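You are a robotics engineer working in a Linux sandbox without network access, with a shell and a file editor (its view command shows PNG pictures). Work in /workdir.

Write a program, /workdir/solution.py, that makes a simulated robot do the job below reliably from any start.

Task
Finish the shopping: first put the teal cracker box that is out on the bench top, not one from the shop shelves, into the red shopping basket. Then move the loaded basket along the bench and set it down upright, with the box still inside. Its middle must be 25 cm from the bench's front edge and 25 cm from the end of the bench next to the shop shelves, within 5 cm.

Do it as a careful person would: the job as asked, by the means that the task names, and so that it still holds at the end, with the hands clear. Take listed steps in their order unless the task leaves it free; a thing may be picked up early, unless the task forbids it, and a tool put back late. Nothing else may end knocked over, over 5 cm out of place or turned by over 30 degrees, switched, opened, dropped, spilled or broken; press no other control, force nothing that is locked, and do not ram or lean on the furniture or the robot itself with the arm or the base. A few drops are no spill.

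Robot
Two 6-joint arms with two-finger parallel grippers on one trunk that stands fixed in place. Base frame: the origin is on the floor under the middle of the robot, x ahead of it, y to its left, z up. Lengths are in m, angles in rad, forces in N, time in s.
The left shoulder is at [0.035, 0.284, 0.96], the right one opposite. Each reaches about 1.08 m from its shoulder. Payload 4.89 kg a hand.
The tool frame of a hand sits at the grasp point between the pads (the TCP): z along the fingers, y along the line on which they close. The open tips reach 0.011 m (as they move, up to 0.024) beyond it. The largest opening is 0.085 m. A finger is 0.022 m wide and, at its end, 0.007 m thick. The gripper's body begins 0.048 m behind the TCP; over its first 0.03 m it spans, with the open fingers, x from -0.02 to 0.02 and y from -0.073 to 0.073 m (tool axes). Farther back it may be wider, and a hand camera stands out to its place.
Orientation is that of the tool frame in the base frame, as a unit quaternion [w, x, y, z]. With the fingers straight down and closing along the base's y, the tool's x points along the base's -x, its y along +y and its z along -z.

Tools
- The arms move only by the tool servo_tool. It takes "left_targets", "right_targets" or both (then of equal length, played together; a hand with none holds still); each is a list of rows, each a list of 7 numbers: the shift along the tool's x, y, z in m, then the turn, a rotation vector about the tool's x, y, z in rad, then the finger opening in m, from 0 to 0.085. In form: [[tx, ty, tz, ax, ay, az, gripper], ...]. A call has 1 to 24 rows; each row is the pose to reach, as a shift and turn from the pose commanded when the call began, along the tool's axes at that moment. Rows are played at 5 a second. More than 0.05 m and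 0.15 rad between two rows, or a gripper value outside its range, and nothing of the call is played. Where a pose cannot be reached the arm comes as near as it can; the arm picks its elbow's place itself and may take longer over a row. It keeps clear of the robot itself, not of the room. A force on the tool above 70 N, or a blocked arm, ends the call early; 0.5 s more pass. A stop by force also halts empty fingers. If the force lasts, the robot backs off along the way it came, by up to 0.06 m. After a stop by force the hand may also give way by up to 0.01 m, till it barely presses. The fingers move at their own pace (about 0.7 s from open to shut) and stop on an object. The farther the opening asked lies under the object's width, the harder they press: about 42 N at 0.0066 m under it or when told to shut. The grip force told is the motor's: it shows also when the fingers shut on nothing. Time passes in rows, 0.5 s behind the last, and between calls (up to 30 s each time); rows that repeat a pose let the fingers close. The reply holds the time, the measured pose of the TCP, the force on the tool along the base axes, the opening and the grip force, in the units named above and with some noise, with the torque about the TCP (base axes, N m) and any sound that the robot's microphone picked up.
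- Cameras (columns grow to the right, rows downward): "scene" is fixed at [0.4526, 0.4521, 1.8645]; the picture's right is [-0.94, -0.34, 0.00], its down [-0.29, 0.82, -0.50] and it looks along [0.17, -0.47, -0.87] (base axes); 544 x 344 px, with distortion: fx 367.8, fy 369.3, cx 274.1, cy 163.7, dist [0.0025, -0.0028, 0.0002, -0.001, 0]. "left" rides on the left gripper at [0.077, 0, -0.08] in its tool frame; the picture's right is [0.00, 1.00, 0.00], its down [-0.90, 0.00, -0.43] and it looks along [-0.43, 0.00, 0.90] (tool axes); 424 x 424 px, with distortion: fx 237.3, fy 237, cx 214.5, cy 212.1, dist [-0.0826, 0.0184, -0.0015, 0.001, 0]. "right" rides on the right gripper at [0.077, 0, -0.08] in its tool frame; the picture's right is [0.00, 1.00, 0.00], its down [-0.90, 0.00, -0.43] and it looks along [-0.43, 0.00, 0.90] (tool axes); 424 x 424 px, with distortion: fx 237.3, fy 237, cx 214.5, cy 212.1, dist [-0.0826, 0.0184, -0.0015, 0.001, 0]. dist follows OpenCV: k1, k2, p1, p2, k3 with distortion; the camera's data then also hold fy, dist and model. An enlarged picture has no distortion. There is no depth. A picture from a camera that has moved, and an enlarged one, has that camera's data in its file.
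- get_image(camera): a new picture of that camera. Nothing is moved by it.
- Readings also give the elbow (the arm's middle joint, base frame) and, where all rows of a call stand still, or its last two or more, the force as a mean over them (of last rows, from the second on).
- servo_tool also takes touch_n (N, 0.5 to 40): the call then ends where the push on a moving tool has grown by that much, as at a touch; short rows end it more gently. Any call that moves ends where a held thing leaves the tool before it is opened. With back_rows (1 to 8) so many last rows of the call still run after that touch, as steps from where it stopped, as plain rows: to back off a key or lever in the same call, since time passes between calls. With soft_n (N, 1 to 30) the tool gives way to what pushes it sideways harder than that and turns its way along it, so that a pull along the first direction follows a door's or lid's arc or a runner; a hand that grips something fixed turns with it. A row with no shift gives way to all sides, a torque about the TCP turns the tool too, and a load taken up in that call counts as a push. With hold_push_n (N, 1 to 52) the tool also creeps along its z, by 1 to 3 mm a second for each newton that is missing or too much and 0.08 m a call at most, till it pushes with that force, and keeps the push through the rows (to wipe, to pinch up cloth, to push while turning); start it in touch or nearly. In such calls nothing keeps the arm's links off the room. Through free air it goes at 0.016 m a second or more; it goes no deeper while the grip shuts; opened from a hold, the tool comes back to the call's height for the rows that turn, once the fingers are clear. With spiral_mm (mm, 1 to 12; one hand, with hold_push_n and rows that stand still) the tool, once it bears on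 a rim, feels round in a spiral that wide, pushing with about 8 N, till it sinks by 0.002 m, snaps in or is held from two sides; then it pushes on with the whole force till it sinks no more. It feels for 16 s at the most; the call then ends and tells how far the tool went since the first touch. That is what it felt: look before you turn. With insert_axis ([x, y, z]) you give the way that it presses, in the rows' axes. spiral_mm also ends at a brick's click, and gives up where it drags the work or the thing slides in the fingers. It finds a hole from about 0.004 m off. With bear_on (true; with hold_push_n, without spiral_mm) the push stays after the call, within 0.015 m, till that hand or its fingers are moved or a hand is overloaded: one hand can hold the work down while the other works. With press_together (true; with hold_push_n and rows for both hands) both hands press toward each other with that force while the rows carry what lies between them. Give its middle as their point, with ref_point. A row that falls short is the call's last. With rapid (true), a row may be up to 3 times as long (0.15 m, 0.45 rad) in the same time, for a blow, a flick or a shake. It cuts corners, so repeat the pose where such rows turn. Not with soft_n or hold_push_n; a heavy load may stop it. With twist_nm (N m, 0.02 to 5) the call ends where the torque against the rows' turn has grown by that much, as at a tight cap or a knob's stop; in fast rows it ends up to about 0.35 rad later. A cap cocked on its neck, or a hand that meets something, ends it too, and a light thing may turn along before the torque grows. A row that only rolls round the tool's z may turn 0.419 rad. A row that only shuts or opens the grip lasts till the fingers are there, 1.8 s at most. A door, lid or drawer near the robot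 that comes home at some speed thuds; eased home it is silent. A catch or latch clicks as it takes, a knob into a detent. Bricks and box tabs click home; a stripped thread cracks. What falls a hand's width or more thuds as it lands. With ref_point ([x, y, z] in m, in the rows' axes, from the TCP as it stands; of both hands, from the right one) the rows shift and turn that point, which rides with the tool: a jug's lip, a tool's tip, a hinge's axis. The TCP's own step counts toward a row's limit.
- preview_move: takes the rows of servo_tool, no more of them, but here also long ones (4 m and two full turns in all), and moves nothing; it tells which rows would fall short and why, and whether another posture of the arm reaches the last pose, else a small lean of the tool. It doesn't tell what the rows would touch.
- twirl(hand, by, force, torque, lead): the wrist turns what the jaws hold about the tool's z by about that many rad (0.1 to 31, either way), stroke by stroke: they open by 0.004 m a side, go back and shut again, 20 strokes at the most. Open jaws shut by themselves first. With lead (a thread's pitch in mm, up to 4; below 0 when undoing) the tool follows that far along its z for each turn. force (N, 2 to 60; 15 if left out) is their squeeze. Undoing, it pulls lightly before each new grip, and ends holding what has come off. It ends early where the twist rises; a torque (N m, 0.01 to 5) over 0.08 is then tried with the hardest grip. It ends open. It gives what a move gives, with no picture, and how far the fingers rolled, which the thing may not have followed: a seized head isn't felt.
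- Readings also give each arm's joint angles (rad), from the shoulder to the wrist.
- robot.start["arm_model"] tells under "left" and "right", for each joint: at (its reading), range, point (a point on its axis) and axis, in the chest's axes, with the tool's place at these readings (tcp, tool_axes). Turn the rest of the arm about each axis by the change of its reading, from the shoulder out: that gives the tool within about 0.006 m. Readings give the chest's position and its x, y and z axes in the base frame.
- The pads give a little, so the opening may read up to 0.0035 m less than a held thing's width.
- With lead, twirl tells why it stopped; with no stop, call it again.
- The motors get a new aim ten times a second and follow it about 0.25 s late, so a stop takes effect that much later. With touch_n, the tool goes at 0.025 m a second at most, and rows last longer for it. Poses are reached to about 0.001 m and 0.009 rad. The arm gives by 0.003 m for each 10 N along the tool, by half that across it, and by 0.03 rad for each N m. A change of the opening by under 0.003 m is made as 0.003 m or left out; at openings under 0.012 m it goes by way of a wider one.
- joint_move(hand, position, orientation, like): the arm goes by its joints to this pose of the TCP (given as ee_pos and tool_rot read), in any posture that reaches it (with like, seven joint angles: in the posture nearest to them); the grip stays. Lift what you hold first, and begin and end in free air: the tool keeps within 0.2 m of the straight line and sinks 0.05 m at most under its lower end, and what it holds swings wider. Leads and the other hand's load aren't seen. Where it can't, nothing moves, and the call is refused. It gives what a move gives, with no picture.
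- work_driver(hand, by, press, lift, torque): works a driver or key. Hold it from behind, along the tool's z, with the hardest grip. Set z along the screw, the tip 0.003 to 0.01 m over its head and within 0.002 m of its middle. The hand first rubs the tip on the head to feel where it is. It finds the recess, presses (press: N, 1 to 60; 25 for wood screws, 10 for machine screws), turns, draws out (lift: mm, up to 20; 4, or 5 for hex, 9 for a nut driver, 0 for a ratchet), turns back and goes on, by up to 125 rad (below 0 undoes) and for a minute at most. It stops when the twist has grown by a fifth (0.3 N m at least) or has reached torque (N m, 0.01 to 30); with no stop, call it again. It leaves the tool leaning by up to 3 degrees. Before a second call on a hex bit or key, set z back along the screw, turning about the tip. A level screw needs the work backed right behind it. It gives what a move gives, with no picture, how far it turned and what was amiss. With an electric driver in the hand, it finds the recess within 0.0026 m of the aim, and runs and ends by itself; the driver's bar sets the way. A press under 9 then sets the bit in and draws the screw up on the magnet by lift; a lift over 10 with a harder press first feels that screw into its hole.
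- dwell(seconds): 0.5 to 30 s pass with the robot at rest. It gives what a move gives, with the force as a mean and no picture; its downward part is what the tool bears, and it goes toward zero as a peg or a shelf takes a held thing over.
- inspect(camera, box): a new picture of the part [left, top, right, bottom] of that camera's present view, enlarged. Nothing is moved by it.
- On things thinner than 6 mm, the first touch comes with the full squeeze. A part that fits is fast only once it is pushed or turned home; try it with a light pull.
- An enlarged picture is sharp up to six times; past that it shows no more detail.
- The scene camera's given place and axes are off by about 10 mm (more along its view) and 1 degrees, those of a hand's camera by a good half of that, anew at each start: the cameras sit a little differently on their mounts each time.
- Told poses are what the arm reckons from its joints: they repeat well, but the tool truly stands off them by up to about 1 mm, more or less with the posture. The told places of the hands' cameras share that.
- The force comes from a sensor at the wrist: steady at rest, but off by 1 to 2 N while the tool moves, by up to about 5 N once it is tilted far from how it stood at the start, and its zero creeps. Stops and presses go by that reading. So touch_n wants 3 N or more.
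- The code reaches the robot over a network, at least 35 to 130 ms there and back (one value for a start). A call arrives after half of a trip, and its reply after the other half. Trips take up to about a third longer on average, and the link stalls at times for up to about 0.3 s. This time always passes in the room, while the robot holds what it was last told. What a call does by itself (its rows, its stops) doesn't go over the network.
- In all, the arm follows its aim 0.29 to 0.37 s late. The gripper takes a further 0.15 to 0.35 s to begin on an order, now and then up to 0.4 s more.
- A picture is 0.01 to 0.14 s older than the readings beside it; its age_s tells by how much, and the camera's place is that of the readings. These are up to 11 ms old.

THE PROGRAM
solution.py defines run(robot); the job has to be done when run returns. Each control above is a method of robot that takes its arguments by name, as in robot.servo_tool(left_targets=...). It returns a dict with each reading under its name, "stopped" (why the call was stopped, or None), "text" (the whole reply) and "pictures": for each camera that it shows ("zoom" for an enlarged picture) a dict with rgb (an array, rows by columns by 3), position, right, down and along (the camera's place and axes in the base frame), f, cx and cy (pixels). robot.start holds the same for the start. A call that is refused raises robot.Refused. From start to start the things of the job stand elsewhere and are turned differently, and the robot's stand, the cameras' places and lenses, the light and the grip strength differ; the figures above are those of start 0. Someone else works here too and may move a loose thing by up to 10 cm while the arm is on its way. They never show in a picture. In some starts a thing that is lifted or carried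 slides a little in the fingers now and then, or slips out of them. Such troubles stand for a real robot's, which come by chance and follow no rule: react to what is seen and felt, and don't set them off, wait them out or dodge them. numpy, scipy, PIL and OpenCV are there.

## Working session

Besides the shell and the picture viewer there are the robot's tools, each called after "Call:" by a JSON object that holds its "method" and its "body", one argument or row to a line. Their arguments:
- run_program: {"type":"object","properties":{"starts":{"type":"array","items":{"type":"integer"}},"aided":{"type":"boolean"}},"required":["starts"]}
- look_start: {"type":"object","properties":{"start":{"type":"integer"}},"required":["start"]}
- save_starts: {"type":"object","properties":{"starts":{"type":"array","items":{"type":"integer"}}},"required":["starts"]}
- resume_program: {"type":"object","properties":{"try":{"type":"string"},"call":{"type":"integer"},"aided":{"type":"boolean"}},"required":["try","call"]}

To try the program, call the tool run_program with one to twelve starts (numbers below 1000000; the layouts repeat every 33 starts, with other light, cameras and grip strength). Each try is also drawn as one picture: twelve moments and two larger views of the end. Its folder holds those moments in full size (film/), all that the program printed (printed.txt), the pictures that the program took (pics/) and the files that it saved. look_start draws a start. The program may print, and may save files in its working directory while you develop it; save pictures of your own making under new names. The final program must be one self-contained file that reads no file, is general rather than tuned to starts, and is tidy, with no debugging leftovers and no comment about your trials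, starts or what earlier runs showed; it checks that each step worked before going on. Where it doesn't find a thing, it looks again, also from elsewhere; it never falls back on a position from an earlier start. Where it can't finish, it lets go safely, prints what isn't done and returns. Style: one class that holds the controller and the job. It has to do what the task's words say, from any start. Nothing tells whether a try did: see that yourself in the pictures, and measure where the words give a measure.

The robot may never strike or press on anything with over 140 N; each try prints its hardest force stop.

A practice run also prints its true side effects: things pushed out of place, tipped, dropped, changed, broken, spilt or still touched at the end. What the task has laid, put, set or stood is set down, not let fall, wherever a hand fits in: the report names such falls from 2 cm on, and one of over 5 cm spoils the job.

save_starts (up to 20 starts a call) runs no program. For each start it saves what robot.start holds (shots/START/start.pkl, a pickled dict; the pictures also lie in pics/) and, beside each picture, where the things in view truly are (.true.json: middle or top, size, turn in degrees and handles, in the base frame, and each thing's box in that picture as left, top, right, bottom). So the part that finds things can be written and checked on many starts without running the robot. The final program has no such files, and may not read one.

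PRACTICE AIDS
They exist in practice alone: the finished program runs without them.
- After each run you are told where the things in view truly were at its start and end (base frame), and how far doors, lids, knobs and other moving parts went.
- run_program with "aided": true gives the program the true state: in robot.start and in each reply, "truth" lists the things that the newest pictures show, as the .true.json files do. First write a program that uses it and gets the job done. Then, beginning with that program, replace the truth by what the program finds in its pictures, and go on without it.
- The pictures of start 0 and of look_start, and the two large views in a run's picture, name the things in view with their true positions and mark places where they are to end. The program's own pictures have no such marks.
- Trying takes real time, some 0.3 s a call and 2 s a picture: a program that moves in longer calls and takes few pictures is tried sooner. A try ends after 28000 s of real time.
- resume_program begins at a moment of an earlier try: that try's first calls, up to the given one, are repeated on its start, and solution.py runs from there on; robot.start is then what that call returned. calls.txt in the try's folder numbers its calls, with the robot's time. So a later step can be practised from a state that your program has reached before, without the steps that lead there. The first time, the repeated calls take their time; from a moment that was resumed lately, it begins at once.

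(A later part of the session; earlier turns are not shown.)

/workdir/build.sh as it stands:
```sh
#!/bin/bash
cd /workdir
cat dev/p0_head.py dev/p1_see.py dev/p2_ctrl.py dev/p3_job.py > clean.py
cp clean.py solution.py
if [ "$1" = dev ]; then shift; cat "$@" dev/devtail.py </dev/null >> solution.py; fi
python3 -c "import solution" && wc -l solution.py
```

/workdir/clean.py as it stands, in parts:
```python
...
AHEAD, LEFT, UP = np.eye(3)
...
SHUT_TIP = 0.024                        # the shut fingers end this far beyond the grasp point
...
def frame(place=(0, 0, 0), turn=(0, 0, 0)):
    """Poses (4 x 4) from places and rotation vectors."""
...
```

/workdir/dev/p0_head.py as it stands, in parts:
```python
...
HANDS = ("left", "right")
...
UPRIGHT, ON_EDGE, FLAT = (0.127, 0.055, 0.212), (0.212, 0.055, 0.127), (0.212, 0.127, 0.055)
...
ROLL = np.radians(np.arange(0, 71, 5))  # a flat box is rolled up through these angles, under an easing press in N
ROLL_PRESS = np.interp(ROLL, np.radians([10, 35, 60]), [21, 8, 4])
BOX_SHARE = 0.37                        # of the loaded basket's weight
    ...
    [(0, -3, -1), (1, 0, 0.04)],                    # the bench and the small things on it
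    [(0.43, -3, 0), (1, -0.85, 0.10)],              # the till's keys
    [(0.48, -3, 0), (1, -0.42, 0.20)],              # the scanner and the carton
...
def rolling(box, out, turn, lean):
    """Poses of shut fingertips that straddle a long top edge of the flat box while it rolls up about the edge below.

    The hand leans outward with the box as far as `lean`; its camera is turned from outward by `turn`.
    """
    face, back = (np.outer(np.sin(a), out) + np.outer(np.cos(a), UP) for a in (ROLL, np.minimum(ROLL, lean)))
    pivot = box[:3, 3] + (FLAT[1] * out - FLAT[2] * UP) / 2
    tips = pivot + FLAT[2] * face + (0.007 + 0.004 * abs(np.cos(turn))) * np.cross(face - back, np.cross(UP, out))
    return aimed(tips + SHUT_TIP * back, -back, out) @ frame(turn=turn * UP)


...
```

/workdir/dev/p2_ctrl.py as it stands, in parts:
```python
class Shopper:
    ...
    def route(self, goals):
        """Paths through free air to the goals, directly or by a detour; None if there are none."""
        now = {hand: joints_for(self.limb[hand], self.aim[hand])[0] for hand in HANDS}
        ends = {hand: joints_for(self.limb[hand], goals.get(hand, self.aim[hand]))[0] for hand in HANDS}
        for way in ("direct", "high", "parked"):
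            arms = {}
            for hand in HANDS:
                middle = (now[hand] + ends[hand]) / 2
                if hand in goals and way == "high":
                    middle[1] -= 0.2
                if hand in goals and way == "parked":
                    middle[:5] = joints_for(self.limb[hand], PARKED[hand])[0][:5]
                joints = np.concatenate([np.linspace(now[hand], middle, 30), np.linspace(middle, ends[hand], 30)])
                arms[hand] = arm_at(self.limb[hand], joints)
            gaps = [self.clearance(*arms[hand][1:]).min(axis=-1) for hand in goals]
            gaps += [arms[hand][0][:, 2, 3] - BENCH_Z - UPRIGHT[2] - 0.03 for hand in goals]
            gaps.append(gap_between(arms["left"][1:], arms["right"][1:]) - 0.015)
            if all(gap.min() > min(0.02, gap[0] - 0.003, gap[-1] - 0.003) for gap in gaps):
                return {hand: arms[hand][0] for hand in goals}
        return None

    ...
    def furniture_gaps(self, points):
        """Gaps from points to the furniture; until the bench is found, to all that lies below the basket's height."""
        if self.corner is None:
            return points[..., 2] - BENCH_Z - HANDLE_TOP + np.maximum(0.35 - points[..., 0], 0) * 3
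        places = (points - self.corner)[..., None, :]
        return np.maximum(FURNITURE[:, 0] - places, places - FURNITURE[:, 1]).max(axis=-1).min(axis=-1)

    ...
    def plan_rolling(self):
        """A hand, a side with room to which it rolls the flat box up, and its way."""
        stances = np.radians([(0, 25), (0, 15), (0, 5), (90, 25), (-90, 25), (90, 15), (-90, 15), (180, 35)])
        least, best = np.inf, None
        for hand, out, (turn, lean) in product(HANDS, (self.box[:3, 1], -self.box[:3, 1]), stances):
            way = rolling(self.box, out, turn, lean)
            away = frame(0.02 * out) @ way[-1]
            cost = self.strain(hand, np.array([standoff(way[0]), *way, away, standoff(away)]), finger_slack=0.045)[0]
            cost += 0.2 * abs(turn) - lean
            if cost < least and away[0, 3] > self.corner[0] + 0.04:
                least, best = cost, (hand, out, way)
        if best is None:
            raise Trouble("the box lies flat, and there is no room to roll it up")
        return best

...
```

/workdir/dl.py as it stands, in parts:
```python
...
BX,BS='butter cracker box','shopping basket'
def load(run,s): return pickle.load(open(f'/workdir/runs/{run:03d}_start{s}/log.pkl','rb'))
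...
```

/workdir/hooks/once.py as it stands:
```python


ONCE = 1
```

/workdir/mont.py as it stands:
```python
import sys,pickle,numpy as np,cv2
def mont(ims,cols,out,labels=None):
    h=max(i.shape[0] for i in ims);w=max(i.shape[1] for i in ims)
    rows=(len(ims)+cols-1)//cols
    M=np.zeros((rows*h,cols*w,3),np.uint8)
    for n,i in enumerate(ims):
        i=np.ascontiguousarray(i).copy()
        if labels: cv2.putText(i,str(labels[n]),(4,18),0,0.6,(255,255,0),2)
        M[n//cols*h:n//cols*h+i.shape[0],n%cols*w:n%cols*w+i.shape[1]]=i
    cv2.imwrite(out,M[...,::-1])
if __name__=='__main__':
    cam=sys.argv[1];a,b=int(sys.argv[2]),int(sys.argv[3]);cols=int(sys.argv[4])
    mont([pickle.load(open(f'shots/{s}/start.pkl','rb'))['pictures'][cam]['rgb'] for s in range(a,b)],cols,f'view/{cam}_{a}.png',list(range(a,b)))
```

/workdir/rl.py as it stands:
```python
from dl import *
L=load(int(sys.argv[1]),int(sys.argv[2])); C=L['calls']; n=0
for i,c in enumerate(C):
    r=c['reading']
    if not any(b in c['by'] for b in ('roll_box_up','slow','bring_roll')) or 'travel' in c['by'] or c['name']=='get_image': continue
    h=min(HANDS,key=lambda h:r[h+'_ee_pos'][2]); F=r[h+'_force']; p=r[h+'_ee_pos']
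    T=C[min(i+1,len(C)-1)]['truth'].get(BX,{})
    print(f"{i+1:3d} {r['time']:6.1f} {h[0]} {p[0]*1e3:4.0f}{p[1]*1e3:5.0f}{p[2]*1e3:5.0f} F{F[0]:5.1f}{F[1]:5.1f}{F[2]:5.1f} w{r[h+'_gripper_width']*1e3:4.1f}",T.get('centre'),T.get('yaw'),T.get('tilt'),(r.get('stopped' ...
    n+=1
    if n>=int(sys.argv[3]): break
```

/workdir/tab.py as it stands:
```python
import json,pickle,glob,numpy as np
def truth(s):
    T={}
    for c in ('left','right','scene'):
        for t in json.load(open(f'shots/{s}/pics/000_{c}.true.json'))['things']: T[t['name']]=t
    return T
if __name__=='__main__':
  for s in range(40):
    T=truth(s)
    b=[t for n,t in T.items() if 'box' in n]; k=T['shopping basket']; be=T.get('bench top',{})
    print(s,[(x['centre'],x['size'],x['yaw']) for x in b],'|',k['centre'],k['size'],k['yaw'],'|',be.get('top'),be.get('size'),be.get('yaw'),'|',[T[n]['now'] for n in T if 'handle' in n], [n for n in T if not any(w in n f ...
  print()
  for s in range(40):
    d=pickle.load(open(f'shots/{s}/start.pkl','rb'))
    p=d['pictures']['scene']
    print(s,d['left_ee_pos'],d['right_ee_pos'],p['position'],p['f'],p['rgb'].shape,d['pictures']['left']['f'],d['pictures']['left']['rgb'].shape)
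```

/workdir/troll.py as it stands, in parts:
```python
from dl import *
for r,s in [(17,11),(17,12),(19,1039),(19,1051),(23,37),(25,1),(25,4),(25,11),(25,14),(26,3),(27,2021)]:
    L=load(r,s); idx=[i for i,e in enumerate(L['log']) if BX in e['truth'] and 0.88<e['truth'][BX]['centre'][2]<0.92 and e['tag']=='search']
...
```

Call:
{"method": "resume_program", "body": {
  "try": "033_start5004",
  "call": 82,
  "aided": true
}}

```text
start 5004: the program ran to its end; ended at 647 s after 242 calls; force stops 0; side effects: none; picture: runs/041_start5004/film.png
truly, at the start (base frame, m): butter cracker box middle [0.466, -0.576, 0.966], turned 97.0 degrees; shopping basket middle [0.579, -0.016, 0.975], turned -87.0 degrees; bench top top [0.811, -0.375, 0.86], turned -90.0 degrees; shopping basket right handle middle [0.59, -0.178, 1.094], turned to 90.0 degrees (shut 90.0, open -12.0); shopping basket left handle middle [0.57, 0.145, 1.094], turned to 90.0 degrees (shut 90.0, open -12.0)
truly, at the end (base frame, m): butter cracker box middle [0.748, -0.385, 0.89], turned 33.0 degrees; shopping basket middle [0.579, -0.016, 0.975], turned -87.0 degrees; flap middle [0.541, -0.655, 1.04], turned to -0.0 degrees (shut 0.0, open 170.0); shopping basket left handle middle [0.57, 0.145, 1.094], turned to 90.0 degrees (shut 90.0, open -12.0); shopping basket right handle middle [0.59, -0.178, 1.094], turned to 90.0 degrees (shut 90.0, open -12.0)
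truly, parts that move: shopping basket right handle turns from 90 (shut) to -12 (open) degrees: 90 at the start, 90 to 90 on the way, 90 at the end; shopping basket left handle turns from 90 (shut) to -12 (open) degrees: 90 at the start, 90 to 90 on the way, 90 at the end; flap turns from 0 (shut) to 170 (open) degrees: -0 at the start, -0 to -0 on the way, -0 at the end; ink pad lid turns from 0 (shut) to 180 (open) degrees: -0 at the start, -0 to -0 on the way, -0 at the end; void key slides from 0 (shut) to 3 (open) mm: -0 at the start, -0 to -0 on the way, -0 at the end; clear key slides from 0 (shut) to 3 (open) mm: -0 at the start, -0 to -0 on the way, -0 at the end; no sale key slides from 0 (shut) to 3 (open) mm: -0 at the start, -0 to -0 on the way, -0 at the end; total key slides from 0 (shut) to 3 (open) mm: -0 at the start, -0 to -0 on the way, -0 at the end
Setback: the box still lies flat.
Setback: the box still lies flat.
Setback: the box still lies flat.
Setback: the box still lies flat.
Not done: the box is not in the basket, and the basket is not at its place.
```

```bash
cd /workdir && python rl.py 40 5004 60 | tail -n +11 | cut -c1-52; grep -v "^ *s[ti]" runs/040_start5004/say.txt | cut -c1-150 | head -24; python mkflat.py 19 1039 && ./build.sh dev hooks/resume.py
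```

```text
110 260.2 s servo_tool
1192 solution.pyTraceback (most recent call last):
  File "/workdir/rl.py", line 2, in <module>
    L=load(int(sys.argv[1]),int(sys.argv[2])); C=L['calls']; n=0
  File "/workdir/dl.py", line 6, in load
    def load(run,s): return pickle.load(open(f'/workdir/runs/{run:03d}_start{s}/log.pkl','rb'))
                                        ~~~~^^^^^^^^^^^^^^^^^^^^^^^^^^^^^^^^^^^^^^^^^^^^^^^^^^
FileNotFoundError: [Errno 2] No such file or directory: '/workdir/runs/040_start5004/log.pkl'
grep: runs/040_start5004/say.txt: No such file or directory
```

Call:
{"method": "resume_program", "body": {
  "try": "019_start1039",
  "call": 110,
  "aided": true
}}

```text
start 1039: the program ran to its end; ended at 965 s after 338 calls; force stops 0; side effects: ink pad was pushed out of place; picture: runs/042_start1039/film.png
truly, at the start (base frame, m): butter cracker box middle [0.656, -0.529, 0.966], turned 162.0 degrees; shopping basket middle [0.748, -0.087, 0.975], turned -177.0 degrees; bench top top [0.861, -0.375, 0.86], turned -90.0 degrees; shopping basket right handle middle [0.586, -0.097, 1.095], turned to 90.0 degrees (shut 90.0, open -12.0)
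truly, at the end (base frame, m): butter cracker box middle [0.713, 0.34, 0.927], turned 85.0 degrees; shopping basket middle [0.716, 0.344, 0.975], turned -147.0 degrees; bench top top [0.861, -0.375, 0.86], turned -90.0 degrees; shopping basket right handle middle [0.58, 0.255, 1.094], turned to 90.0 degrees (shut 90.0, open -12.0); flap middle [0.591, -0.655, 1.04], turned to -0.0 degrees (shut 0.0, open 170.0)
truly, parts that move: shopping basket right handle turns from 90 (shut) to -12 (open) degrees: 90 at the start, 90 to 90 on the way, 90 at the end; flap turns from 0 (shut) to 170 (open) degrees: -0 at the start, -0 to -0 on the way, -0 at the end; shopping basket left handle turns from 90 (shut) to -12 (open) degrees: 90 at the start, 90 to 90 on the way, 90 at the end; ink pad lid turns from 0 (shut) to 180 (open) degrees: -0 at the start, -0.1 to -0 on the way, -0 at the end; clear key slides from 0 (shut) to 3 (open) mm: -0 at the start, -0 to -0 on the way, -0 at the end; no sale key slides from 0 (shut) to 3 (open) mm: -0 at the start, -0 to -0 on the way, -0 at the end; void key slides from 0 (shut) to 3 (open) mm: -0 at the start, -0 to -0 on the way, -0 at the end; total key slides from 0 (shut) to 3 (open) mm: -0 at the start, -0 to -0 on the way, -0 at the end
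Setback: the box still lies flat.
Setback: the fingers missed the edge of the box.
Setback: the box still lies flat.
Setback: the box has slid in the fingers.
Setback: the load slipped out of the fingers.
Done: the box is in the basket, which stands 0.8 cm from its mark.
```

```bash
cd /workdir && md5sum solution.py old/solution_033.py; ls runs | tail -6; python rl.py 41 5004 42 | tail -n +12 | cut -c1-52; grep -v "^ *s[ti]" runs/041_start5004/say.txt | grep find_things | cut -c1-120
```

```text
99b7ee1bbc376779b2ac8cdae55a4da2  solution.py
752834ba3865331a51bd86de725bce51  old/solution_033.py
036_start1051
037_start1051
038_start1051
039_start1051
041_start5004
042_start1039
 35  250.4 r  685 -447  946 F -3.4  1.2 14.9 w 0.0 [
 36  252.3 r  685 -447  945 F -4.2  1.1 19.7 w 0.0 [
 37  253.4 r  681 -450  944 F  2.3  3.6 19.8 w 0.0 [
 38  254.6 r  675 -454  943 F -1.3  3.0 20.7 w 0.0 [
 39  255.7 r  669 -459  941 F -1.0  1.4 17.5 w 0.0 [
 40  256.8 r  663 -463  939 F -3.3  0.9 16.4 w 0.0 [
 41  258.0 r  658 -468  936 F -1.3 -2.6 14.2 w 0.0 [
 42  258.9 r  654 -471  934 F -2.1 -3.2 11.7 w 0.0 [
 43  259.8 r  649 -474  933 F -2.4 -1.8  7.1 w 0.0 [
 44  260.8 r  645 -477  929 F -2.7 -2.7  6.5 w 0.0 [
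 45  261.7 r  641 -479  926 F -2.8 -1.9  4.3 w 0.0 [
 46  262.7 r  638 -481  923 F -2.4 -1.3  2.7 w 0.0 [
 47  263.8 r  636 -483  918 F -1.5 -0.4  0.3 w 0.0 [
 48  264.8 r  634 -484  913 F -1.6 -0.9  0.5 w 0.0 [
 49  265.9 r  633 -486  909 F -1.7 -0.6  0.4 w 0.0 [
 50  266.9 r  632 -486  904 F -1.7 -0.7  0.4 w 0.0 [
 51  268.9 r  615 -498  914 F -1.8 -0.5  0.1 w 0.0 [
 53  272.4 r  616 -498  914 F -1.5 -0.2  0.4 w 0.0 [
 77  336.9 l  420  420 1330 F -0.7  0.5 -0.3 w85.3 [
 79  341.2 r  687 -436 1135 F  0.2  0.4  0.4 w 0.0 [
 81  349.7 r  687 -437  966 F -0.1  0.6  0.2 w 0.0 [
 82  350.6 r  687 -437  963 F -0.1  0.2  0.9 w 0.0 [
 83  351.6 r  686 -437  960 F  0.0  0.5  0.8 w 0.0 [
 84  352.5 r  686 -437  956 F  0.0  0.2  0.6 w 0.0 [
 85  353.4 r  687 -437  954 F -0.2  0.1 -0.1 w 0.0 [
 86  354.4 r  686 -437  951 F -0.3  0.2  0.1 w 0.0 [
 87  355.3 r  686 -437  948 F -1.4  0.3  3.0 w 0.0 [
 88  356.2 r  686 -437  947 F -1.6  0.0  6.4 w 0.0 [
 89  357.2 r  686 -437  946 F -2.2  0.0  9.6 w 0.0 [
 90  358.1 r  687 -437  945 F -3.8  0.3 13.8 w 0.0 [
 91  359.1 r  686 -437  944 F -5.1  0.4 18.4 w 0.0 [
 222.8 find_things   box ([0.737, -0.409, 0.888], 126) 0.055 ([0.739, -0.408, 0.897], 36.0, 86) bas ([0.582, -0.016, 0.8
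 300.9 find_things   box ([0.739, -0.399, 0.888], 126) 0.055 ([0.741, -0.399, 0.897], 35.0, 86) bas ([0.58, -0.019, 0.86
 330.6 find_things   box ([0.739, -0.399, 0.888], 125) 0.055 ([0.741, -0.399, 0.897], 35.0, 86) bas ([0.581, -0.015, 0.8
 414.5 find_things   box ([0.747, -0.394, 0.888], 123) 0.055 ([0.741, -0.393, 0.889], 33.0, 90) bas ([0.582, -0.016, 0.8
 450.2 find_things   box ([0.738, -0.392, 0.888], 123) 0.055 ([0.741, -0.393, 0.889], 33.0, 90) bas ([0.582, -0.017, 0.8
 534.1 find_things   box ([0.745, -0.394, 0.888], 124) 0.055 ([0.747, -0.393, 0.89], 35.0, 89) bas ([0.582, -0.016, 0.86
 563.1 find_things   box ([0.745, -0.394, 0.888], 124) 0.055 ([0.747, -0.393, 0.89], 35.0, 89) bas ([0.58, -0.019, 0.86]
 640.2 find_things   box ([0.745, -0.386, 0.888], 122) 0.055 ([0.748, -0.385, 0.89], 33.0, 89) bas ([0.58, -0.019, 0.86]
```

```bash
cd /workdir && python rl.py 42 1039 36 | tail -n +8 | cut -c1-52; grep -v "^ *s[ti]" runs/042_start1039/say.txt | grep find_things | cut -c1-120
```

```text
 31  325.4 r  782 -557  958 F -0.6 -0.2  7.3 w 0.0 [
 32  326.4 r  782 -557  955 F -0.5 -1.5  8.1 w 0.0 [
 33  327.4 r  782 -558  954 F -1.5 -3.6 11.1 w 0.0 [
 34  328.4 r  782 -558  953 F -1.4 -5.1 14.9 w 0.0 [
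 35  329.4 r  782 -558  951 F -0.6 -6.2 18.5 w 0.0 [
 36  331.5 r  782 -561  950 F  0.4  5.3 17.5 w 0.0 [
 37  332.5 r  781 -566  949 F  0.0  4.3 20.0 w 0.0 [
 38  333.5 r  780 -572  950 F  0.3  3.9 18.4 w 0.0 [
 39  334.5 r  780 -576  950 F  0.8  3.9 19.4 w 0.0 [
 40  335.5 r  777 -582  941 F -0.1  0.5 -0.5 w 0.0 [
 41  336.5 r  777 -587  936 F  0.1  0.5 -0.6 w 0.0 [
 42  337.5 r  777 -590  933 F -0.8  0.7 -0.5 w 0.0 [
 43  338.7 r  776 -592  928 F -1.2  0.6 -1.0 w 0.0 [
 44  339.8 r  776 -594  923 F -0.8  0.7 -1.6 w 0.0 [
 45  341.0 r  776 -597  918 F -0.5  0.1 -1.5 w 0.0 [
 46  342.0 r  776 -598  913 F -1.7  0.9 -1.0 w 0.0 [
 47  343.9 r  776 -599  908 F -0.9  0.1 -1.3 w 0.0 [
 48  344.9 r  775 -600  903 F -0.2  0.7 -0.1 w 0.0 [
 49  345.9 r  775 -601  901 F -0.1  2.5  6.1 w 0.0 [
 50  347.9 r  772 -621  908 F -1.3  1.0 -0.8 w 0.0 [
 52  350.5 r  772 -621  908 F -1.3  0.7 -0.8 w 0.0 [
 77  425.9 l  420  421 1330 F  1.0  1.0  0.6 w85.1 [
 78  427.7 r  420 -450 1329 F -1.1  0.5 -1.3 w85.1 [
 80  433.1 r  782 -556 1135 F -1.0  1.4 -1.1 w 0.0 [
 82  441.6 r  782 -556  966 F -1.1  0.7 -1.6 w 0.0 [
 83  442.6 r  782 -556  963 F -0.3  0.5 -1.2 w 0.0 [
 84  443.6 r  782 -556  960 F -0.9  0.9 -0.4 w 0.0 [
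 85  444.6 r  782 -556  957 F -0.6  0.0 -0.7 w 0.0 [
 86  445.6 r  782 -556  954 F -1.3  0.5 -0.9 w 0.0 [
 299.0 find_things   box ([0.792, -0.49, 0.888], -9) 0.055 ([0.787, -0.49, 0.901], -99.0, 90) bas ([0.746, -0.084, 0.86]
 381.9 find_things   box ([0.791, -0.49, 0.888], -6) 0.055 ([0.786, -0.491, 0.901], -97.0, 90) bas ([0.752, -0.083, 0.86
 419.4 find_things   box ([0.789, -0.49, 0.888], -6) 0.055 ([0.786, -0.491, 0.901], -97.0, 90) bas ([0.744, -0.09, 0.86]
 494.4 find_things   box ([0.758, -0.435, 0.888], -1) 0.055 ([0.755, -0.434, 0.889], -92.0, 90) bas ([0.752, -0.083, 0.8
 584.2 find_things   box ([0.758, -0.438, 0.888], -2) 0.055 ([0.756, -0.439, 0.889], -93.0, 90) bas ([0.753, -0.083, 0.8
 619.0 find_things   box ([0.759, -0.437, 0.888], -2) 0.055 ([0.756, -0.439, 0.889], -93.0, 90) bas ([0.751, -0.084, 0.8
 706.6 find_things   box ([0.755, -0.521, 0.924], -1) 0.127 ([0.753, -0.522, 0.923], 88.0, 90) bas ([0.752, -0.084, 0.86
 781.1 find_things   box ([0.751, -0.348, 0.924], 30) 0.127 ([0.749, -0.349, 0.923], -61.0, 90) bas ([0.747, -0.084, 0.8
 840.4 find_things   box ([0.75, -0.351, 0.924], 30) 0.127 ([0.747, -0.352, 0.923], 119.0, 90) bas ([0.748, -0.082, 0.86
 892.3 find_things   box ([0.746, -0.086, 0.924], 30) 0.127 ([0.744, -0.089, 0.928], -1.0, 90) bas ([0.75, -0.084, 0.86]
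 956.1 find_things   box ([0.708, 0.34, 0.924], 60) 0.127 ([0.713, 0.34, 0.927], 85.0, 90) bas ([0.71, 0.343, 0.86], -14
```

```bash
cd /workdir && cat > rd.py <<'E'
from dl import *
L=load(int(sys.argv[1]),int(sys.argv[2])); C=L['calls']; first=None; n=0
for i,c in enumerate(C[:-1]):
    r=c['reading']
    if 'roll_box_up' not in c['by'] or 'travel' in c['by'] or c['name']!='servo_tool' or C[i+1]['name']!='get_image': continue
    w,x,y,z=r['right_tool_rot']; P=frame(r['right_ee_pos'],Rotation.from_quat([x,y,z,w]).as_rotvec()); t=C[i+1]['truth'][BX]; cen=np.array(t['centre']); F=np.array(r['right_force'])
    tip=P[:3,3]+SHUT_TIP*P[:3,2]
    if first is None:
        first=cen; a=np.radians(t['yaw']); out=np.array([np.cos(a),np.sin(a),0]); out*=np.sign(out@(tip-cen)); pen=0
        print('camera turn',round(np.degrees(np.arctan2(np.cross(out,P[:3,0])[2],out@P[:3,0]))),'tip inside edge',round((0.0635-out@(tip-cen))*1e3,1))
    if F[2]<15 and n==0: continue
    n+=1
    side=np.cross(UP,out); ends=[tip+P[:3,0]*a+P[:3,1]*b for a in(-.011,.011) for b in (-.007,.007)]; e=min(ends,key=lambda p:p@out)
    u,v=out@(e-cen),e[2]-cen[2]; rr=np.hypot(u,v); inplane=np.sqrt(max(rr**2-0.0265**2,0)); th=np.arctan2(u,v)-np.arctan2(inplane,0.0265)
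    print(f"{i+1:3d} lean {np.degrees(np.arccos(-P[2,2])):4.0f} theta~{np.degrees(th):4.0f} d {1e3*(0.0635-inplane):5.1f} zc {cen[2]:.3f} centre out {1e3*out@(cen-first):5.1f} along {1e3*side@(cen-first):5.1f} yaw {t['yaw']} F out {F@out:5.1f} along {F@side:5.1f} up {F[2]:5.1f}")
    if n>=18: break
E
python rd.py 39 1051; python - <<'E'
import json,glob
for t in json.load(open(sorted(glob.glob('/workdir/shots/5004/pics/000_scene.true.json'))[0])):
    if isinstance(t,dict) and any(k in t['name'] for k in ('pad','stamp','cocoa','coin','bench','card','scale','bill')): print({k:t[k] for k in t if k in('name','centre','size','yaw','top')})
E
```

```text
camera turn -180 tip inside edge 2.8
 53 lean    0 theta~   1 d  14.6 zc 0.885 centre out   0.0 along   0.0 yaw 79.0 F out   0.5 along  -3.1 up  17.3
 55 lean    0 theta~   2 d  15.0 zc 0.885 centre out   0.0 along   0.0 yaw 79.0 F out   0.6 along  -4.2 up  22.9
 57 lean    5 theta~   5 d  14.7 zc 0.889 centre out   2.0 along   0.4 yaw 79.0 F out  -4.5 along  -4.8 up  21.4
 59 lean   11 theta~  11 d  14.3 zc 0.896 centre out   5.1 along  -0.0 yaw 79.0 F out  -3.4 along  -5.2 up  22.9
 61 lean   15 theta~  18 d  14.7 zc 0.902 centre out   9.0 along   0.7 yaw 79.0 F out  -3.5 along  -6.2 up  20.1
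 63 lean   21 theta~  23 d  14.7 zc 0.907 centre out  14.1 along   0.7 yaw 79.0 F out  -1.8 along  -4.4 up  19.4
 65 lean   26 theta~  28 d  13.8 zc 0.912 centre out  19.2 along   0.7 yaw 79.0 F out  -0.8 along  -2.6 up  13.8
 67 lean   25 theta~  35 d  12.4 zc 0.917 centre out  24.3 along   0.7 yaw 79.0 F out   1.1 along  -2.2 up  13.3
 69 lean   25 theta~  40 d  12.9 zc 0.921 centre out  31.6 along   0.0 yaw 79.0 F out   0.9 along  -0.7 up   8.3
 71 lean   25 theta~  46 d  13.1 zc 0.924 centre out  37.7 along   0.2 yaw 79.0 F out   1.6 along   0.1 up   8.1
 73 lean   25 theta~  51 d  12.5 zc 0.926 centre out  43.7 along   0.4 yaw 79.0 F out   2.7 along   0.1 up   6.9
 75 lean   25 theta~  57 d  12.0 zc 0.928 centre out  50.8 along   0.7 yaw 79.0 F out   2.0 along   1.0 up   3.7
 77 lean   25 theta~  64 d  13.1 zc 0.929 centre out  58.1 along   0.1 yaw 79.0 F out   1.4 along  -0.6 up   2.4
 79 lean   25 theta~  72 d  13.5 zc 0.929 centre out  65.1 along   0.4 yaw 79.0 F out   0.8 along  -0.5 up   0.6
 81 lean   25 theta~  85 d  22.0 zc 0.925 centre out  77.5 along  -0.2 yaw -155.0 F out  -0.5 along  -0.7 up   0.3
 83 lean   25 theta~  82 d  14.7 zc 0.925 centre out  75.3 along   0.4 yaw 108.0 F out  -0.4 along  -0.8 up   1.0
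 85 lean   25 theta~  82 d   9.6 zc 0.925 centre out  75.3 along   0.4 yaw 108.0 F out  -0.7 along  -0.0 up   0.5
 87 lean   25 theta~  53 d  -6.1 zc 0.925 centre out  75.3 along   0.4 yaw 108.0 F out  -0.9 along  -0.1 up   0.2
```

```bash
cd /workdir && python - <<'E'
def sub(f,a,b):
    s=open(f).read(); assert s.count(a)==1,(f,a); open(f,'w').write(s.replace(a,b))
def between(f,a,b,new):
    s=open(f).read(); i=s.index(a); j=s.index(b,i); open(f,'w').write(s[:i]+new+s[j:])
sub('dev/p0_head.py','np.radians([10, 35, 60]), [21, 8, 4])','np.radians([10, 35, 70]), [21, 10, 5])')
sub('dev/p0_head.py','''    tips = pivot + FLAT[2] * face + (0.007 + 0.004 * abs(np.cos(turn))) * np.cross(face - back, np.cross(UP, out))
''','''    half_tip = 0.007 + 0.004 * abs(np.cos(turn))
    tips = pivot + FLAT[2] * face + np.cross(0.013 * face - half_tip * back, np.cross(UP, out))
''')
sub('dev/p0_head.py','''    [(0.43, -3, 0), (1, -0.85, 0.10)],''','''    [(0.26, -3, 0), (1, -1.13, 0.06)],              # the ink pad and the stamp
    [(0.43, -3, 0), (1, -0.85, 0.10)],''')
sub('dev/p2_ctrl.py','(-90, 15), (180, 35)]','(-90, 15), (180, 25)]')
s=open('troll.py').read().replace('(180, 35)','(180, 25)').replace(',(25,11),(25,14),(26,3),(27,2021)','').replace('for hand in HANDS:','for hand in HANDS[1:]:'); open('troll.py','w').write(s)
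E
./build.sh && python troll.py; python mkflat.py 33 5004 && ./build.sh dev hooks/slow.py hooks/once.py hooks/resume.py
```

```text
1118 solution.py
17 11 0.055 in basket False [ 0.26 -1.07]
   out  -171 r 0.00 0.00 0.00 0.05    - 0.00    - 0.03
   out     9 r    -    -    -    -    -    -    -    -
17 12 0.055 in basket False [ 0.07 -1.02]
   out  -180 r 0.00 0.00 0.00 0.00 0.00 0.00 0.00 0.21
   out     0 r    -    - 0.30 0.05 0.05 0.00 0.00 0.00
19 1039 0.055 in basket False [ 0.33 -1.08]
   out    82 r    -    - 0.29    -    -    - 0.49    -
   out   -98 r 0.51 0.29 0.11    -    - 0.28 0.28 0.51
19 1051 0.055 in basket False [ 0.29 -0.95]
   out  -101 r 0.30 0.00 0.00 0.05    - 0.00    - 0.00
   out    79 r    -    -    -    -    -    -    -    -
23 37 0.055 in basket False [ 0.31 -1.03]
   out  -135 r    -    -    -    -    -    -    -    -
   out    45 r    -    -    -    -    -    -    -    -
25 1 0.055 in basket False [ 0.32 -0.99]
   out  -155 r 0.13 0.00 0.00 0.14 0.14 0.00 0.00 0.13
   out    25 r    -    -    -    -    -    -    -    -
25 4 0.055 in basket False [ 0.38 -0.88]
   out   124 r    -    -    -    -    -    -    -    -
   out   -56 r    -    -    -    -    -    -    -    -
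82 186.6 s servo_tool
1200 solution.py
```

Call:
{"method": "resume_program", "body": {
  "try": "033_start5004",
  "call": 82,
  "aided": true
}}

```text
start 5004: the program ran to its end; ended at 300 s after 91 calls; force stops 0; side effects: none; picture: runs/043_start5004/film.png
truly, at the start (base frame, m): butter cracker box middle [0.466, -0.576, 0.966], turned 97.0 degrees; shopping basket middle [0.579, -0.016, 0.975], turned -87.0 degrees; bench top top [0.811, -0.375, 0.86], turned -90.0 degrees; shopping basket right handle middle [0.59, -0.178, 1.094], turned to 90.0 degrees (shut 90.0, open -12.0); shopping basket left handle middle [0.57, 0.145, 1.094], turned to 90.0 degrees (shut 90.0, open -12.0)
truly, at the end (base frame, m): butter cracker box middle [0.676, -0.45, 0.934], turned 90.0 degrees; shopping basket middle [0.579, -0.016, 0.975], turned -87.0 degrees; bench top top [0.811, -0.375, 0.86], turned -90.0 degrees; flap middle [0.541, -0.655, 1.04], turned to -0.0 degrees (shut 0.0, open 170.0); shopping basket right handle middle [0.59, -0.178, 1.094], turned to 90.0 degrees (shut 90.0, open -12.0); shopping basket left handle middle [0.57, 0.145, 1.094], turned to 90.0 degrees (shut 90.0, open -12.0); cocoa cookie box middle [0.541, -0.655, 0.95], turned -90.0 degrees; ink pad lid middle [0.734, -0.575, 0.876], turned to -0.0 degrees (shut 0.0, open 180.0); coin middle [0.72, -0.46, 0.861], turned 60.0 degrees; coin middle [0.755, -0.485, 0.861], turned 110.0 degrees; ink pad middle [0.735, -0.575, 0.865], turned -90.0 degrees; total key middle [0.895, -0.458, 0.915], slid to -0.0 (shut 0.0, open 0.003); cash key middle [0.895, -0.496, 0.915], slid to -0.0 (shut 0.0, open 0.003); no sale key middle [0.895, -0.42, 0.915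], slid to -0.0 (shut 0.0, open 0.003); coin middle [0.79, -0.46, 0.861], turned 160.0 degrees; clear key middle [0.895, -0.382, 0.915], slid to -0.0 (shut 0.0, open 0.003)
truly, parts that move: shopping basket right handle turns from 90 (shut) to -12 (open) degrees: 90 at the start, 90 to 90 on the way, 90 at the end; shopping basket left handle turns from 90 (shut) to -12 (open) degrees: 90 at the start, 90 to 90 on the way, 90 at the end; flap turns from 0 (shut) to 170 (open) degrees: -0 at the start, -0 to -0 on the way, -0 at the end; clear key slides from 0 (shut) to 3 (open) mm: -0 at the start, -0 to -0 on the way, -0 at the end; no sale key slides from 0 (shut) to 3 (open) mm: -0 at the start, -0 to -0 on the way, -0 at the end; void key slides from 0 (shut) to 3 (open) mm: -0 at the start, -0 to -0 on the way, -0 at the end; total key slides from 0 (shut) to 3 (open) mm: -0 at the start, -0 to -0 on the way, -0 at the end; cash key slides from 0 (shut) to 3 (open) mm: -0 at the start, -0 to -0 on the way, -0 at the end
```

```bash
cd /workdir && r=$(ls runs | tail -1 | cut -c2-3); python rd.py $r 5004
```

```text
camera turn 0 tip inside edge -0.9
 44 lean    1 theta~   0 d  10.6 zc 0.895 centre out   0.8 along  -0.6 yaw 37.0 F out   3.1 along  -2.7 up  15.0
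 46 lean    1 theta~   1 d  11.2 zc 0.895 centre out   0.8 along  -0.6 yaw 37.0 F out   3.6 along  -2.9 up  19.5
 48 lean    5 theta~   3 d  11.6 zc 0.898 centre out   3.0 along  -1.0 yaw 37.0 F out  -4.0 along  -1.6 up  20.2
 50 lean   10 theta~   9 d  11.0 zc 0.904 centre out   6.0 along  -1.9 yaw 37.0 F out  -1.0 along  -3.2 up  19.6
 52 lean   15 theta~  15 d  10.9 zc 0.910 centre out   9.6 along  -2.1 yaw 38.0 F out   0.3 along  -1.8 up  18.8
 54 lean   21 theta~  22 d  11.8 zc 0.916 centre out  15.4 along  -2.6 yaw 39.0 F out   1.2 along  -2.2 up  16.6
 56 lean   26 theta~  27 d  12.1 zc 0.920 centre out  20.4 along  -2.5 yaw 39.0 F out   3.0 along  -0.1 up  15.5
 58 lean   25 theta~  34 d  12.1 zc 0.925 centre out  26.2 along  -3.0 yaw 40.0 F out   3.8 along   1.1 up  12.0
 60 lean   25 theta~  40 d  10.3 zc 0.930 centre out  32.1 along  -3.5 yaw 41.0 F out   4.6 along   0.7 up   8.6
 62 lean   25 theta~  45 d  10.4 zc 0.932 centre out  38.5 along  -3.2 yaw 42.0 F out   4.7 along   1.5 up   7.2
 64 lean   25 theta~  51 d   9.6 zc 0.935 centre out  44.3 along  -3.7 yaw 43.0 F out   4.8 along  -0.7 up   5.5
 66 lean   25 theta~  55 d   8.5 zc 0.936 centre out  49.3 along  -3.7 yaw 45.0 F out   4.3 along  -0.5 up   3.9
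 68 lean   25 theta~  62 d   7.9 zc 0.938 centre out  56.5 along  -3.9 yaw 47.0 F out   3.4 along   0.0 up   1.4
 70 lean   25 theta~  68 d   7.8 zc 0.938 centre out  62.3 along  -4.5 yaw 51.0 F out   2.8 along  -0.3 up   0.5
 72 lean   25 theta~  85 d  18.8 zc 0.934 centre out  78.7 along  -4.0 yaw 114.0 F out   2.5 along  -0.7 up   0.0
 74 lean   25 theta~  80 d  11.3 zc 0.934 centre out  75.7 along  -3.1 yaw 90.0 F out   2.1 along  -0.4 up   0.6
 76 lean   25 theta~  57 d   2.6 zc 0.934 centre out  75.7 along  -3.1 yaw 90.0 F out   2.0 along  -0.8 up   0.2
```

```bash
cd /workdir && python - <<'E'
def sub(f,a,b):
    s=open(f).read(); assert s.count(a)==1,(f,a); open(f,'w').write(s.replace(a,b))
sub('dev/p0_head.py','[21, 10, 5])','[21, 10, 6])')
sub('dev/p2_ctrl.py','if cost < least and away[0, 3] > self.corner[0] + 0.04:','if cost < least and away[0, 3] > self.corner[0] + 0.04 and self.furniture_gaps(away[:3, 3]) > 0:')
E
python mkflat.py 19 1039 && ./build.sh dev hooks/resume.py
```

```text
110 260.2 s servo_tool
1194 solution.py
```

Call:
{"method": "resume_program", "body": {
  "try": "019_start1039",
  "call": 110,
  "aided": true
}}

```text
start 1039: the program ran to its end; ended at 582 s after 164 calls; force stops 0; side effects: none; picture: runs/044_start1039/film.png
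truly, at the start (base frame, m): butter cracker box middle [0.656, -0.529, 0.966], turned 162.0 degrees; shopping basket middle [0.748, -0.087, 0.975], turned -177.0 degrees; bench top top [0.861, -0.375, 0.86], turned -90.0 degrees; shopping basket right handle middle [0.586, -0.097, 1.095], turned to 90.0 degrees (shut 90.0, open -12.0)
truly, at the end (base frame, m): butter cracker box middle [0.709, 0.345, 0.927], turned 130.0 degrees; shopping basket middle [0.718, 0.337, 0.975], turned -147.0 degrees; bench top top [0.861, -0.375, 0.86], turned -90.0 degrees; shopping basket right handle middle [0.583, 0.248, 1.094], turned to 90.0 degrees (shut 90.0, open -12.0); flap middle [0.591, -0.655, 1.04], turned to -0.0 degrees (shut 0.0, open 170.0)
truly, parts that move: shopping basket right handle turns from 90 (shut) to -12 (open) degrees: 90 at the start, 90 to 90 on the way, 90 at the end; flap turns from 0 (shut) to 170 (open) degrees: -0 at the start, -0 to -0 on the way, -0 at the end; shopping basket left handle turns from 90 (shut) to -12 (open) degrees: 90 at the start, 90 to 90 on the way, 90 at the end; ink pad lid turns from 0 (shut) to 180 (open) degrees: -0 at the start, -0 to -0 on the way, -0 at the end; total key slides from 0 (shut) to 3 (open) mm: -0 at the start, -0 to -0 on the way, -0 at the end; cash key slides from 0 (shut) to 3 (open) mm: -0 at the start, -0 to -0 on the way, -0 at the end; no sale key slides from 0 (shut) to 3 (open) mm: -0 at the start, -0 to -0 on the way, -0 at the end; clear key slides from 0 (shut) to 3 (open) mm: -0 at the start, -0 to -0 on the way, -0 at the end
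Setback: the load slipped out of the fingers.
Done: the box is in the basket, which stands 0.9 cm from its mark.
```

```bash
cd /workdir && python mkflat.py 33 5004 && ./build.sh dev hooks/resume.py
```

```text
82 186.6 s servo_tool
1194 solution.py
```

Call:
{"method": "resume_program", "body": {
  "try": "033_start5004",
  "call": 82,
  "aided": true
}}

```text
start 5004: the program ran to its end; ended at 481 s after 158 calls; force stops 0; side effects: coin was pushed out of place; picture: runs/045_start5004/film.png
truly, at the start (base frame, m): butter cracker box middle [0.466, -0.576, 0.966], turned 97.0 degrees; shopping basket middle [0.579, -0.016, 0.975], turned -87.0 degrees; bench top top [0.811, -0.375, 0.86], turned -90.0 degrees; shopping basket right handle middle [0.59, -0.178, 1.094], turned to 90.0 degrees (shut 90.0, open -12.0); shopping basket left handle middle [0.57, 0.145, 1.094], turned to 90.0 degrees (shut 90.0, open -12.0)
truly, at the end (base frame, m): butter cracker box middle [0.653, 0.357, 0.927], turned -167.0 degrees; shopping basket middle [0.665, 0.363, 0.975], turned -87.0 degrees; bench top top [0.811, -0.375, 0.86], turned -90.0 degrees; shopping basket left handle middle [0.656, 0.525, 1.094], turned to 90.0 degrees (shut 90.0, open -12.0); flap middle [0.541, -0.655, 1.04], turned to -0.0 degrees (shut 0.0, open 170.0); shopping basket right handle middle [0.675, 0.202, 1.094], turned to 90.0 degrees (shut 90.0, open -12.0)
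truly, parts that move: shopping basket right handle turns from 90 (shut) to -12 (open) degrees: 90 at the start, 90 to 90 on the way, 90 at the end; shopping basket left handle turns from 90 (shut) to -12 (open) degrees: 90 at the start, 90 to 90 on the way, 90 at the end; flap turns from 0 (shut) to 170 (open) degrees: -0 at the start, -0 to -0 on the way, -0 at the end; clear key slides from 0 (shut) to 3 (open) mm: -0 at the start, -0 to -0 on the way, -0 at the end; no sale key slides from 0 (shut) to 3 (open) mm: -0 at the start, -0 to -0 on the way, -0 at the end; void key slides from 0 (shut) to 3 (open) mm: -0 at the start, -0 to -0 on the way, -0 at the end; total key slides from 0 (shut) to 3 (open) mm: -0 at the start, -0 to -0 on the way, -0 at the end; cash key slides from 0 (shut) to 3 (open) mm: -0 at the start, -0 to -0 on the way, -0 at the end
Setback: the box has slid in the fingers.
Done: the box is in the basket, which stands 1.6 cm from its mark.
```

```bash
cd /workdir && python mkflat.py 17 11 && ./build.sh dev hooks/resume.py
```

```text
170 436.4 s servo_tool
1194 solution.py
```

Call:
{"method": "resume_program", "body": {
  "try": "017_start11",
  "call": 170,
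  "aided": true
}}

```text
start 11: the program ran to its end; ended at 743 s after 165 calls; force stops 0; side effects: none; picture: runs/046_start11/film.png
truly, at the start (base frame, m): butter cracker box middle [0.639, -0.439, 0.966], turned -67.0 degrees; shopping basket middle [0.708, -0.074, 0.975], turned 15.0 degrees; bench top top [0.861, -0.325, 0.86], turned -90.0 degrees; shopping basket left handle middle [0.551, -0.115, 1.094], turned to 90.0 degrees (shut 90.0, open -12.0)
truly, at the end (base frame, m): butter cracker box middle [0.713, 0.396, 0.927], turned 9.0 degrees; shopping basket middle [0.716, 0.397, 0.975], turned 16.0 degrees; bench top top [0.861, -0.325, 0.86], turned -90.0 degrees; shopping basket left handle middle [0.559, 0.354, 1.094], turned to 90.0 degrees (shut 90.0, open -12.0); flap middle [0.591, -0.605, 1.04], turned to -0.0 degrees (shut 0.0, open 170.0); cocoa cookie box middle [0.591, -0.605, 0.95], turned -90.0 degrees
truly, parts that move: shopping basket left handle turns from 90 (shut) to -12 (open) degrees: 90 at the start, 90 to 90 on the way, 90 at the end; flap turns from 0 (shut) to 170 (open) degrees: -0 at the start, -0 to -0 on the way, -0 at the end; shopping basket right handle turns from 90 (shut) to -12 (open) degrees: 90 at the start, 90 to 90 on the way, 90 at the end; ink pad lid turns from 0 (shut) to 180 (open) degrees: -0 at the start, -0 to -0 on the way, -0 at the end; clear key slides from 0 (shut) to 3 (open) mm: -0 at the start, -0 to -0 on the way, -0 at the end; void key slides from 0 (shut) to 3 (open) mm: -0 at the start, -0 to -0 on the way, -0 at the end; no sale key slides from 0 (shut) to 3 (open) mm: -0 at the start, -0 to -0 on the way, -0 at the end; total key slides from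 0 (shut) to 3 (open) mm: -0 at the start, -0 to -0 on the way, -0 at the end
Setback: the box has slid in the fingers.
Done: the box is in the basket, which stands 0.2 cm from its mark.
```

```bash
cd /workdir && python mkflat.py 25 1 && ./build.sh dev hooks/resume.py
```

```text
62 132.7 s servo_tool
1194 solution.py
```

Call:
{"method": "resume_program", "body": {
  "try": "025_start1",
  "call": 62,
  "aided": true
}}

```text
start 1: the program ran to its end; ended at 356 s after 123 calls; force stops 0; side effects: none; picture: runs/047_start1/film.png
truly, at the start (base frame, m): butter cracker box middle [0.512, -0.372, 0.966], turned 153.0 degrees; shopping basket middle [0.609, 0.066, 0.975], turned -73.0 degrees; bench top top [0.861, -0.275, 0.86], turned -90.0 degrees; shopping basket left handle middle [0.564, 0.221, 1.094], turned to 90.0 degrees (shut 90.0, open -12.0); shopping basket right handle middle [0.656, -0.089, 1.094], turned to 90.0 degrees (shut 90.0, open -12.0)
truly, at the end (base frame, m): butter cracker box middle [0.713, 0.453, 0.927], turned -177.0 degrees; shopping basket middle [0.719, 0.451, 0.975], turned -74.0 degrees; bench top top [0.861, -0.275, 0.86], turned -90.0 degrees; flap middle [0.591, -0.555, 1.04], turned to -0.0 degrees (shut 0.0, open 170.0); shopping basket left handle middle [0.675, 0.607, 1.094], turned to 90.0 degrees (shut 90.0, open -12.0); shopping basket right handle middle [0.766, 0.296, 1.094], turned to 90.0 degrees (shut 90.0, open -12.0); cocoa cookie box middle [0.591, -0.555, 0.95], turned -90.0 degrees
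truly, parts that move: shopping basket left handle turns from 90 (shut) to -12 (open) degrees: 90 at the start, 90 to 90 on the way, 90 at the end; shopping basket right handle turns from 90 (shut) to -12 (open) degrees: 90 at the start, 90 to 90 on the way, 90 at the end; flap turns from 0 (shut) to 170 (open) degrees: -0 at the start, -0 to -0 on the way, -0 at the end; ink pad lid turns from 0 (shut) to 180 (open) degrees: -0 at the start, -0 to -0 on the way, -0 at the end; cash drawer slides from 0 (shut) to 270 (open) mm: 0 at the start, 0 to 0 on the way, 0 at the end; void key slides from 0 (shut) to 3 (open) mm: -0 at the start, -0 to -0 on the way, -0 at the end; clear key slides from 0 (shut) to 3 (open) mm: -0 at the start, -0 to -0 on the way, -0 at the end; no sale key slides from 0 (shut) to 3 (open) mm: -0 at the start, -0 to -0 on the way, -0 at the end
Done: the box is in the basket, which stands 0.3 cm from its mark.
```

```bash
cd /workdir && grep -v "^ *s[ti]" runs/045_start5004/say.txt | cut -c1-125 | head -26; python - <<'E'
from dl import *
L=load(45,5004)
ims=[];lab=[]
for i,e in enumerate(L['log']):
    if e['hand']=='right' and e['tag'] in('search','grip_box'):
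        ims.append(cv2.resize(e['pic']['rgb'],(330,330),interpolation=cv2.INTER_AREA)); lab.append(f"{i} {e['tag']}")
print(lab)
k=[1,3,4,6,7][:len(ims)]
f=cv2.imread('runs/045_start5004/film.png')[600:,760:1160,::-1]
mont([ims[j] for j in k if j<len(ims)]+[cv2.resize(f,(330,330))],3,'view/m.png',[lab[j] for j in k if j<len(ims)]+['end'])
E
```

```text
   0.0 park          box None 0.212  bas None 
 192.4 survey        box ([0.747, -0.407, 0.888], -52) 0.212 ([0.739, -0.408, 0.897], 36.0, 86) bas ([0.579, -0.014, 0.86], 9
 221.6 find_things   box ([0.737, -0.409, 0.888], 126) 0.055 ([0.739, -0.408, 0.897], 36.0, 86) bas ([0.582, -0.016, 0.86], 9
 228.3 park          box ([0.737, -0.409, 0.888], 126) 0.055 ([0.739, -0.408, 0.897], 36.0, 86) bas ([0.582, -0.016, 0.86], 9
 240.0 reach_for     r:Fz-0.1 w0.0 g18.2 box ([0.737, -0.409, 0.888], 126) 0.055 ([0.739, -0.408, 0.897], 36.0, 86) bas ([0.5
 269.6 set_down      r:Fz-0.4 w0.0 g18.0 box ([0.737, -0.409, 0.888], 126) 0.055 ([0.676, -0.45, 0.934], 90.0, 85) bas ([0.58
 272.1 set_down      r:Fz-0.1 w0.0 g17.7 box ([0.737, -0.409, 0.888], 126) 0.055 ([0.676, -0.45, 0.934], 90.0, 85) bas ([0.58
 275.2 let_go        box ([0.737, -0.409, 0.888], 126) 0.055 ([0.676, -0.45, 0.934], 90.0, 85) bas ([0.582, -0.016, 0.86], 93
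 299.4 find_things   box ([0.675, -0.444, 0.924], 129) 0.127 ([0.676, -0.45, 0.934], 90.0, 85) bas ([0.58, -0.019, 0.86], 93)
 308.2 look_again    box ([0.675, -0.444, 0.924], 129) 0.127 ([0.676, -0.45, 0.934], 90.0, 85) bas ([0.58, -0.019, 0.86], 93)
 318.4 reach_for     r:Fz0.3 w0.0848 g0.0 box ([0.678, -0.443, 0.924], 129) 0.127 ([0.676, -0.45, 0.934], 90.0, 85) bas ([0.5
 318.4 confirm       r:Fz0.3 w0.0848 g0.0 box ([0.678, -0.443, 0.924], 129) 0.127 ([0.676, -0.45, 0.934], 90.0, 85) bas ([0.5
 320.5 grip_box      r:Fz7.2 w0.0596 g18.0 box ([0.678, -0.443, 0.924], 129) 0.127 ([0.678, -0.448, 0.934], 91.0, 85) bas ([0
 320.5 look_again    r:Fz7.2 w0.0596 g18.0 box ([0.678, -0.443, 0.924], 129) 0.127 ([0.678, -0.448, 0.934], 91.0, 85) bas ([0
 324.9 bring         r:Fz0.5 w0.0532 g12.4 box ([0.678, -0.443, 0.924], 129) 0.127 ([0.676, -0.385, 0.93], -18.0, 93) bas ([0
 324.9 look_again    r:Fz0.5 w0.0532 g12.4 box ([0.675, -0.377, 0.974], 114) 0.127 ([0.676, -0.385, 0.93], -18.0, 93) bas ([0
   overlap 0.43
 326.5 set_down      r:Fz0.6 w0.0532 g12.6 box ([0.675, -0.377, 0.974], 114) 0.127 ([0.676, -0.385, 0.93], -20.0, 93) bas ([0
 330.3 set_down      r:Fz0.3 w0.0853 g0.0 box ([0.675, -0.377, 0.974], 114) 0.127 ([0.676, -0.384, 0.924], 117.0, 90) bas ([0
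 332.4 let_go        box ([0.675, -0.377, 0.974], 114) 0.127 ([0.676, -0.384, 0.924], 117.0, 90) bas ([0.58, -0.019, 0.86], 9
 354.5 find_things   box ([0.673, -0.384, 0.924], 116) 0.127 ([0.676, -0.384, 0.924], 117.0, 90) bas ([0.58, -0.019, 0.86], 9
 367.2 look_again    box ([0.673, -0.384, 0.924], 116) 0.127 ([0.676, -0.384, 0.924], 117.0, 90) bas ([0.58, -0.019, 0.86], 9
 377.3 reach_for     r:Fz0.4 w0.0853 g0.1 box ([0.678, -0.384, 0.924], 116) 0.127 ([0.676, -0.384, 0.924], 117.0, 90) bas ([0
 377.3 confirm       r:Fz0.4 w0.0853 g0.1 box ([0.678, -0.384, 0.924], 116) 0.127 ([0.676, -0.384, 0.924], 117.0, 90) bas ([0
 381.9 grip_box      r:Fz3.2 w0.0517 g21.8 box ([0.678, -0.384, 0.924], 116) 0.127 ([0.676, -0.384, 0.924], 113.0, 90) bas ([
 381.9 look_again    r:Fz3.2 w0.0517 g21.8 box ([0.678, -0.384, 0.924], 116) 0.127 ([0.676, -0.384, 0.924], 113.0, 90) bas ([
['5 search', '6 search', '9 search', '10 search', '11 grip_box', '19 search', '20 search', '21 grip_box']
```

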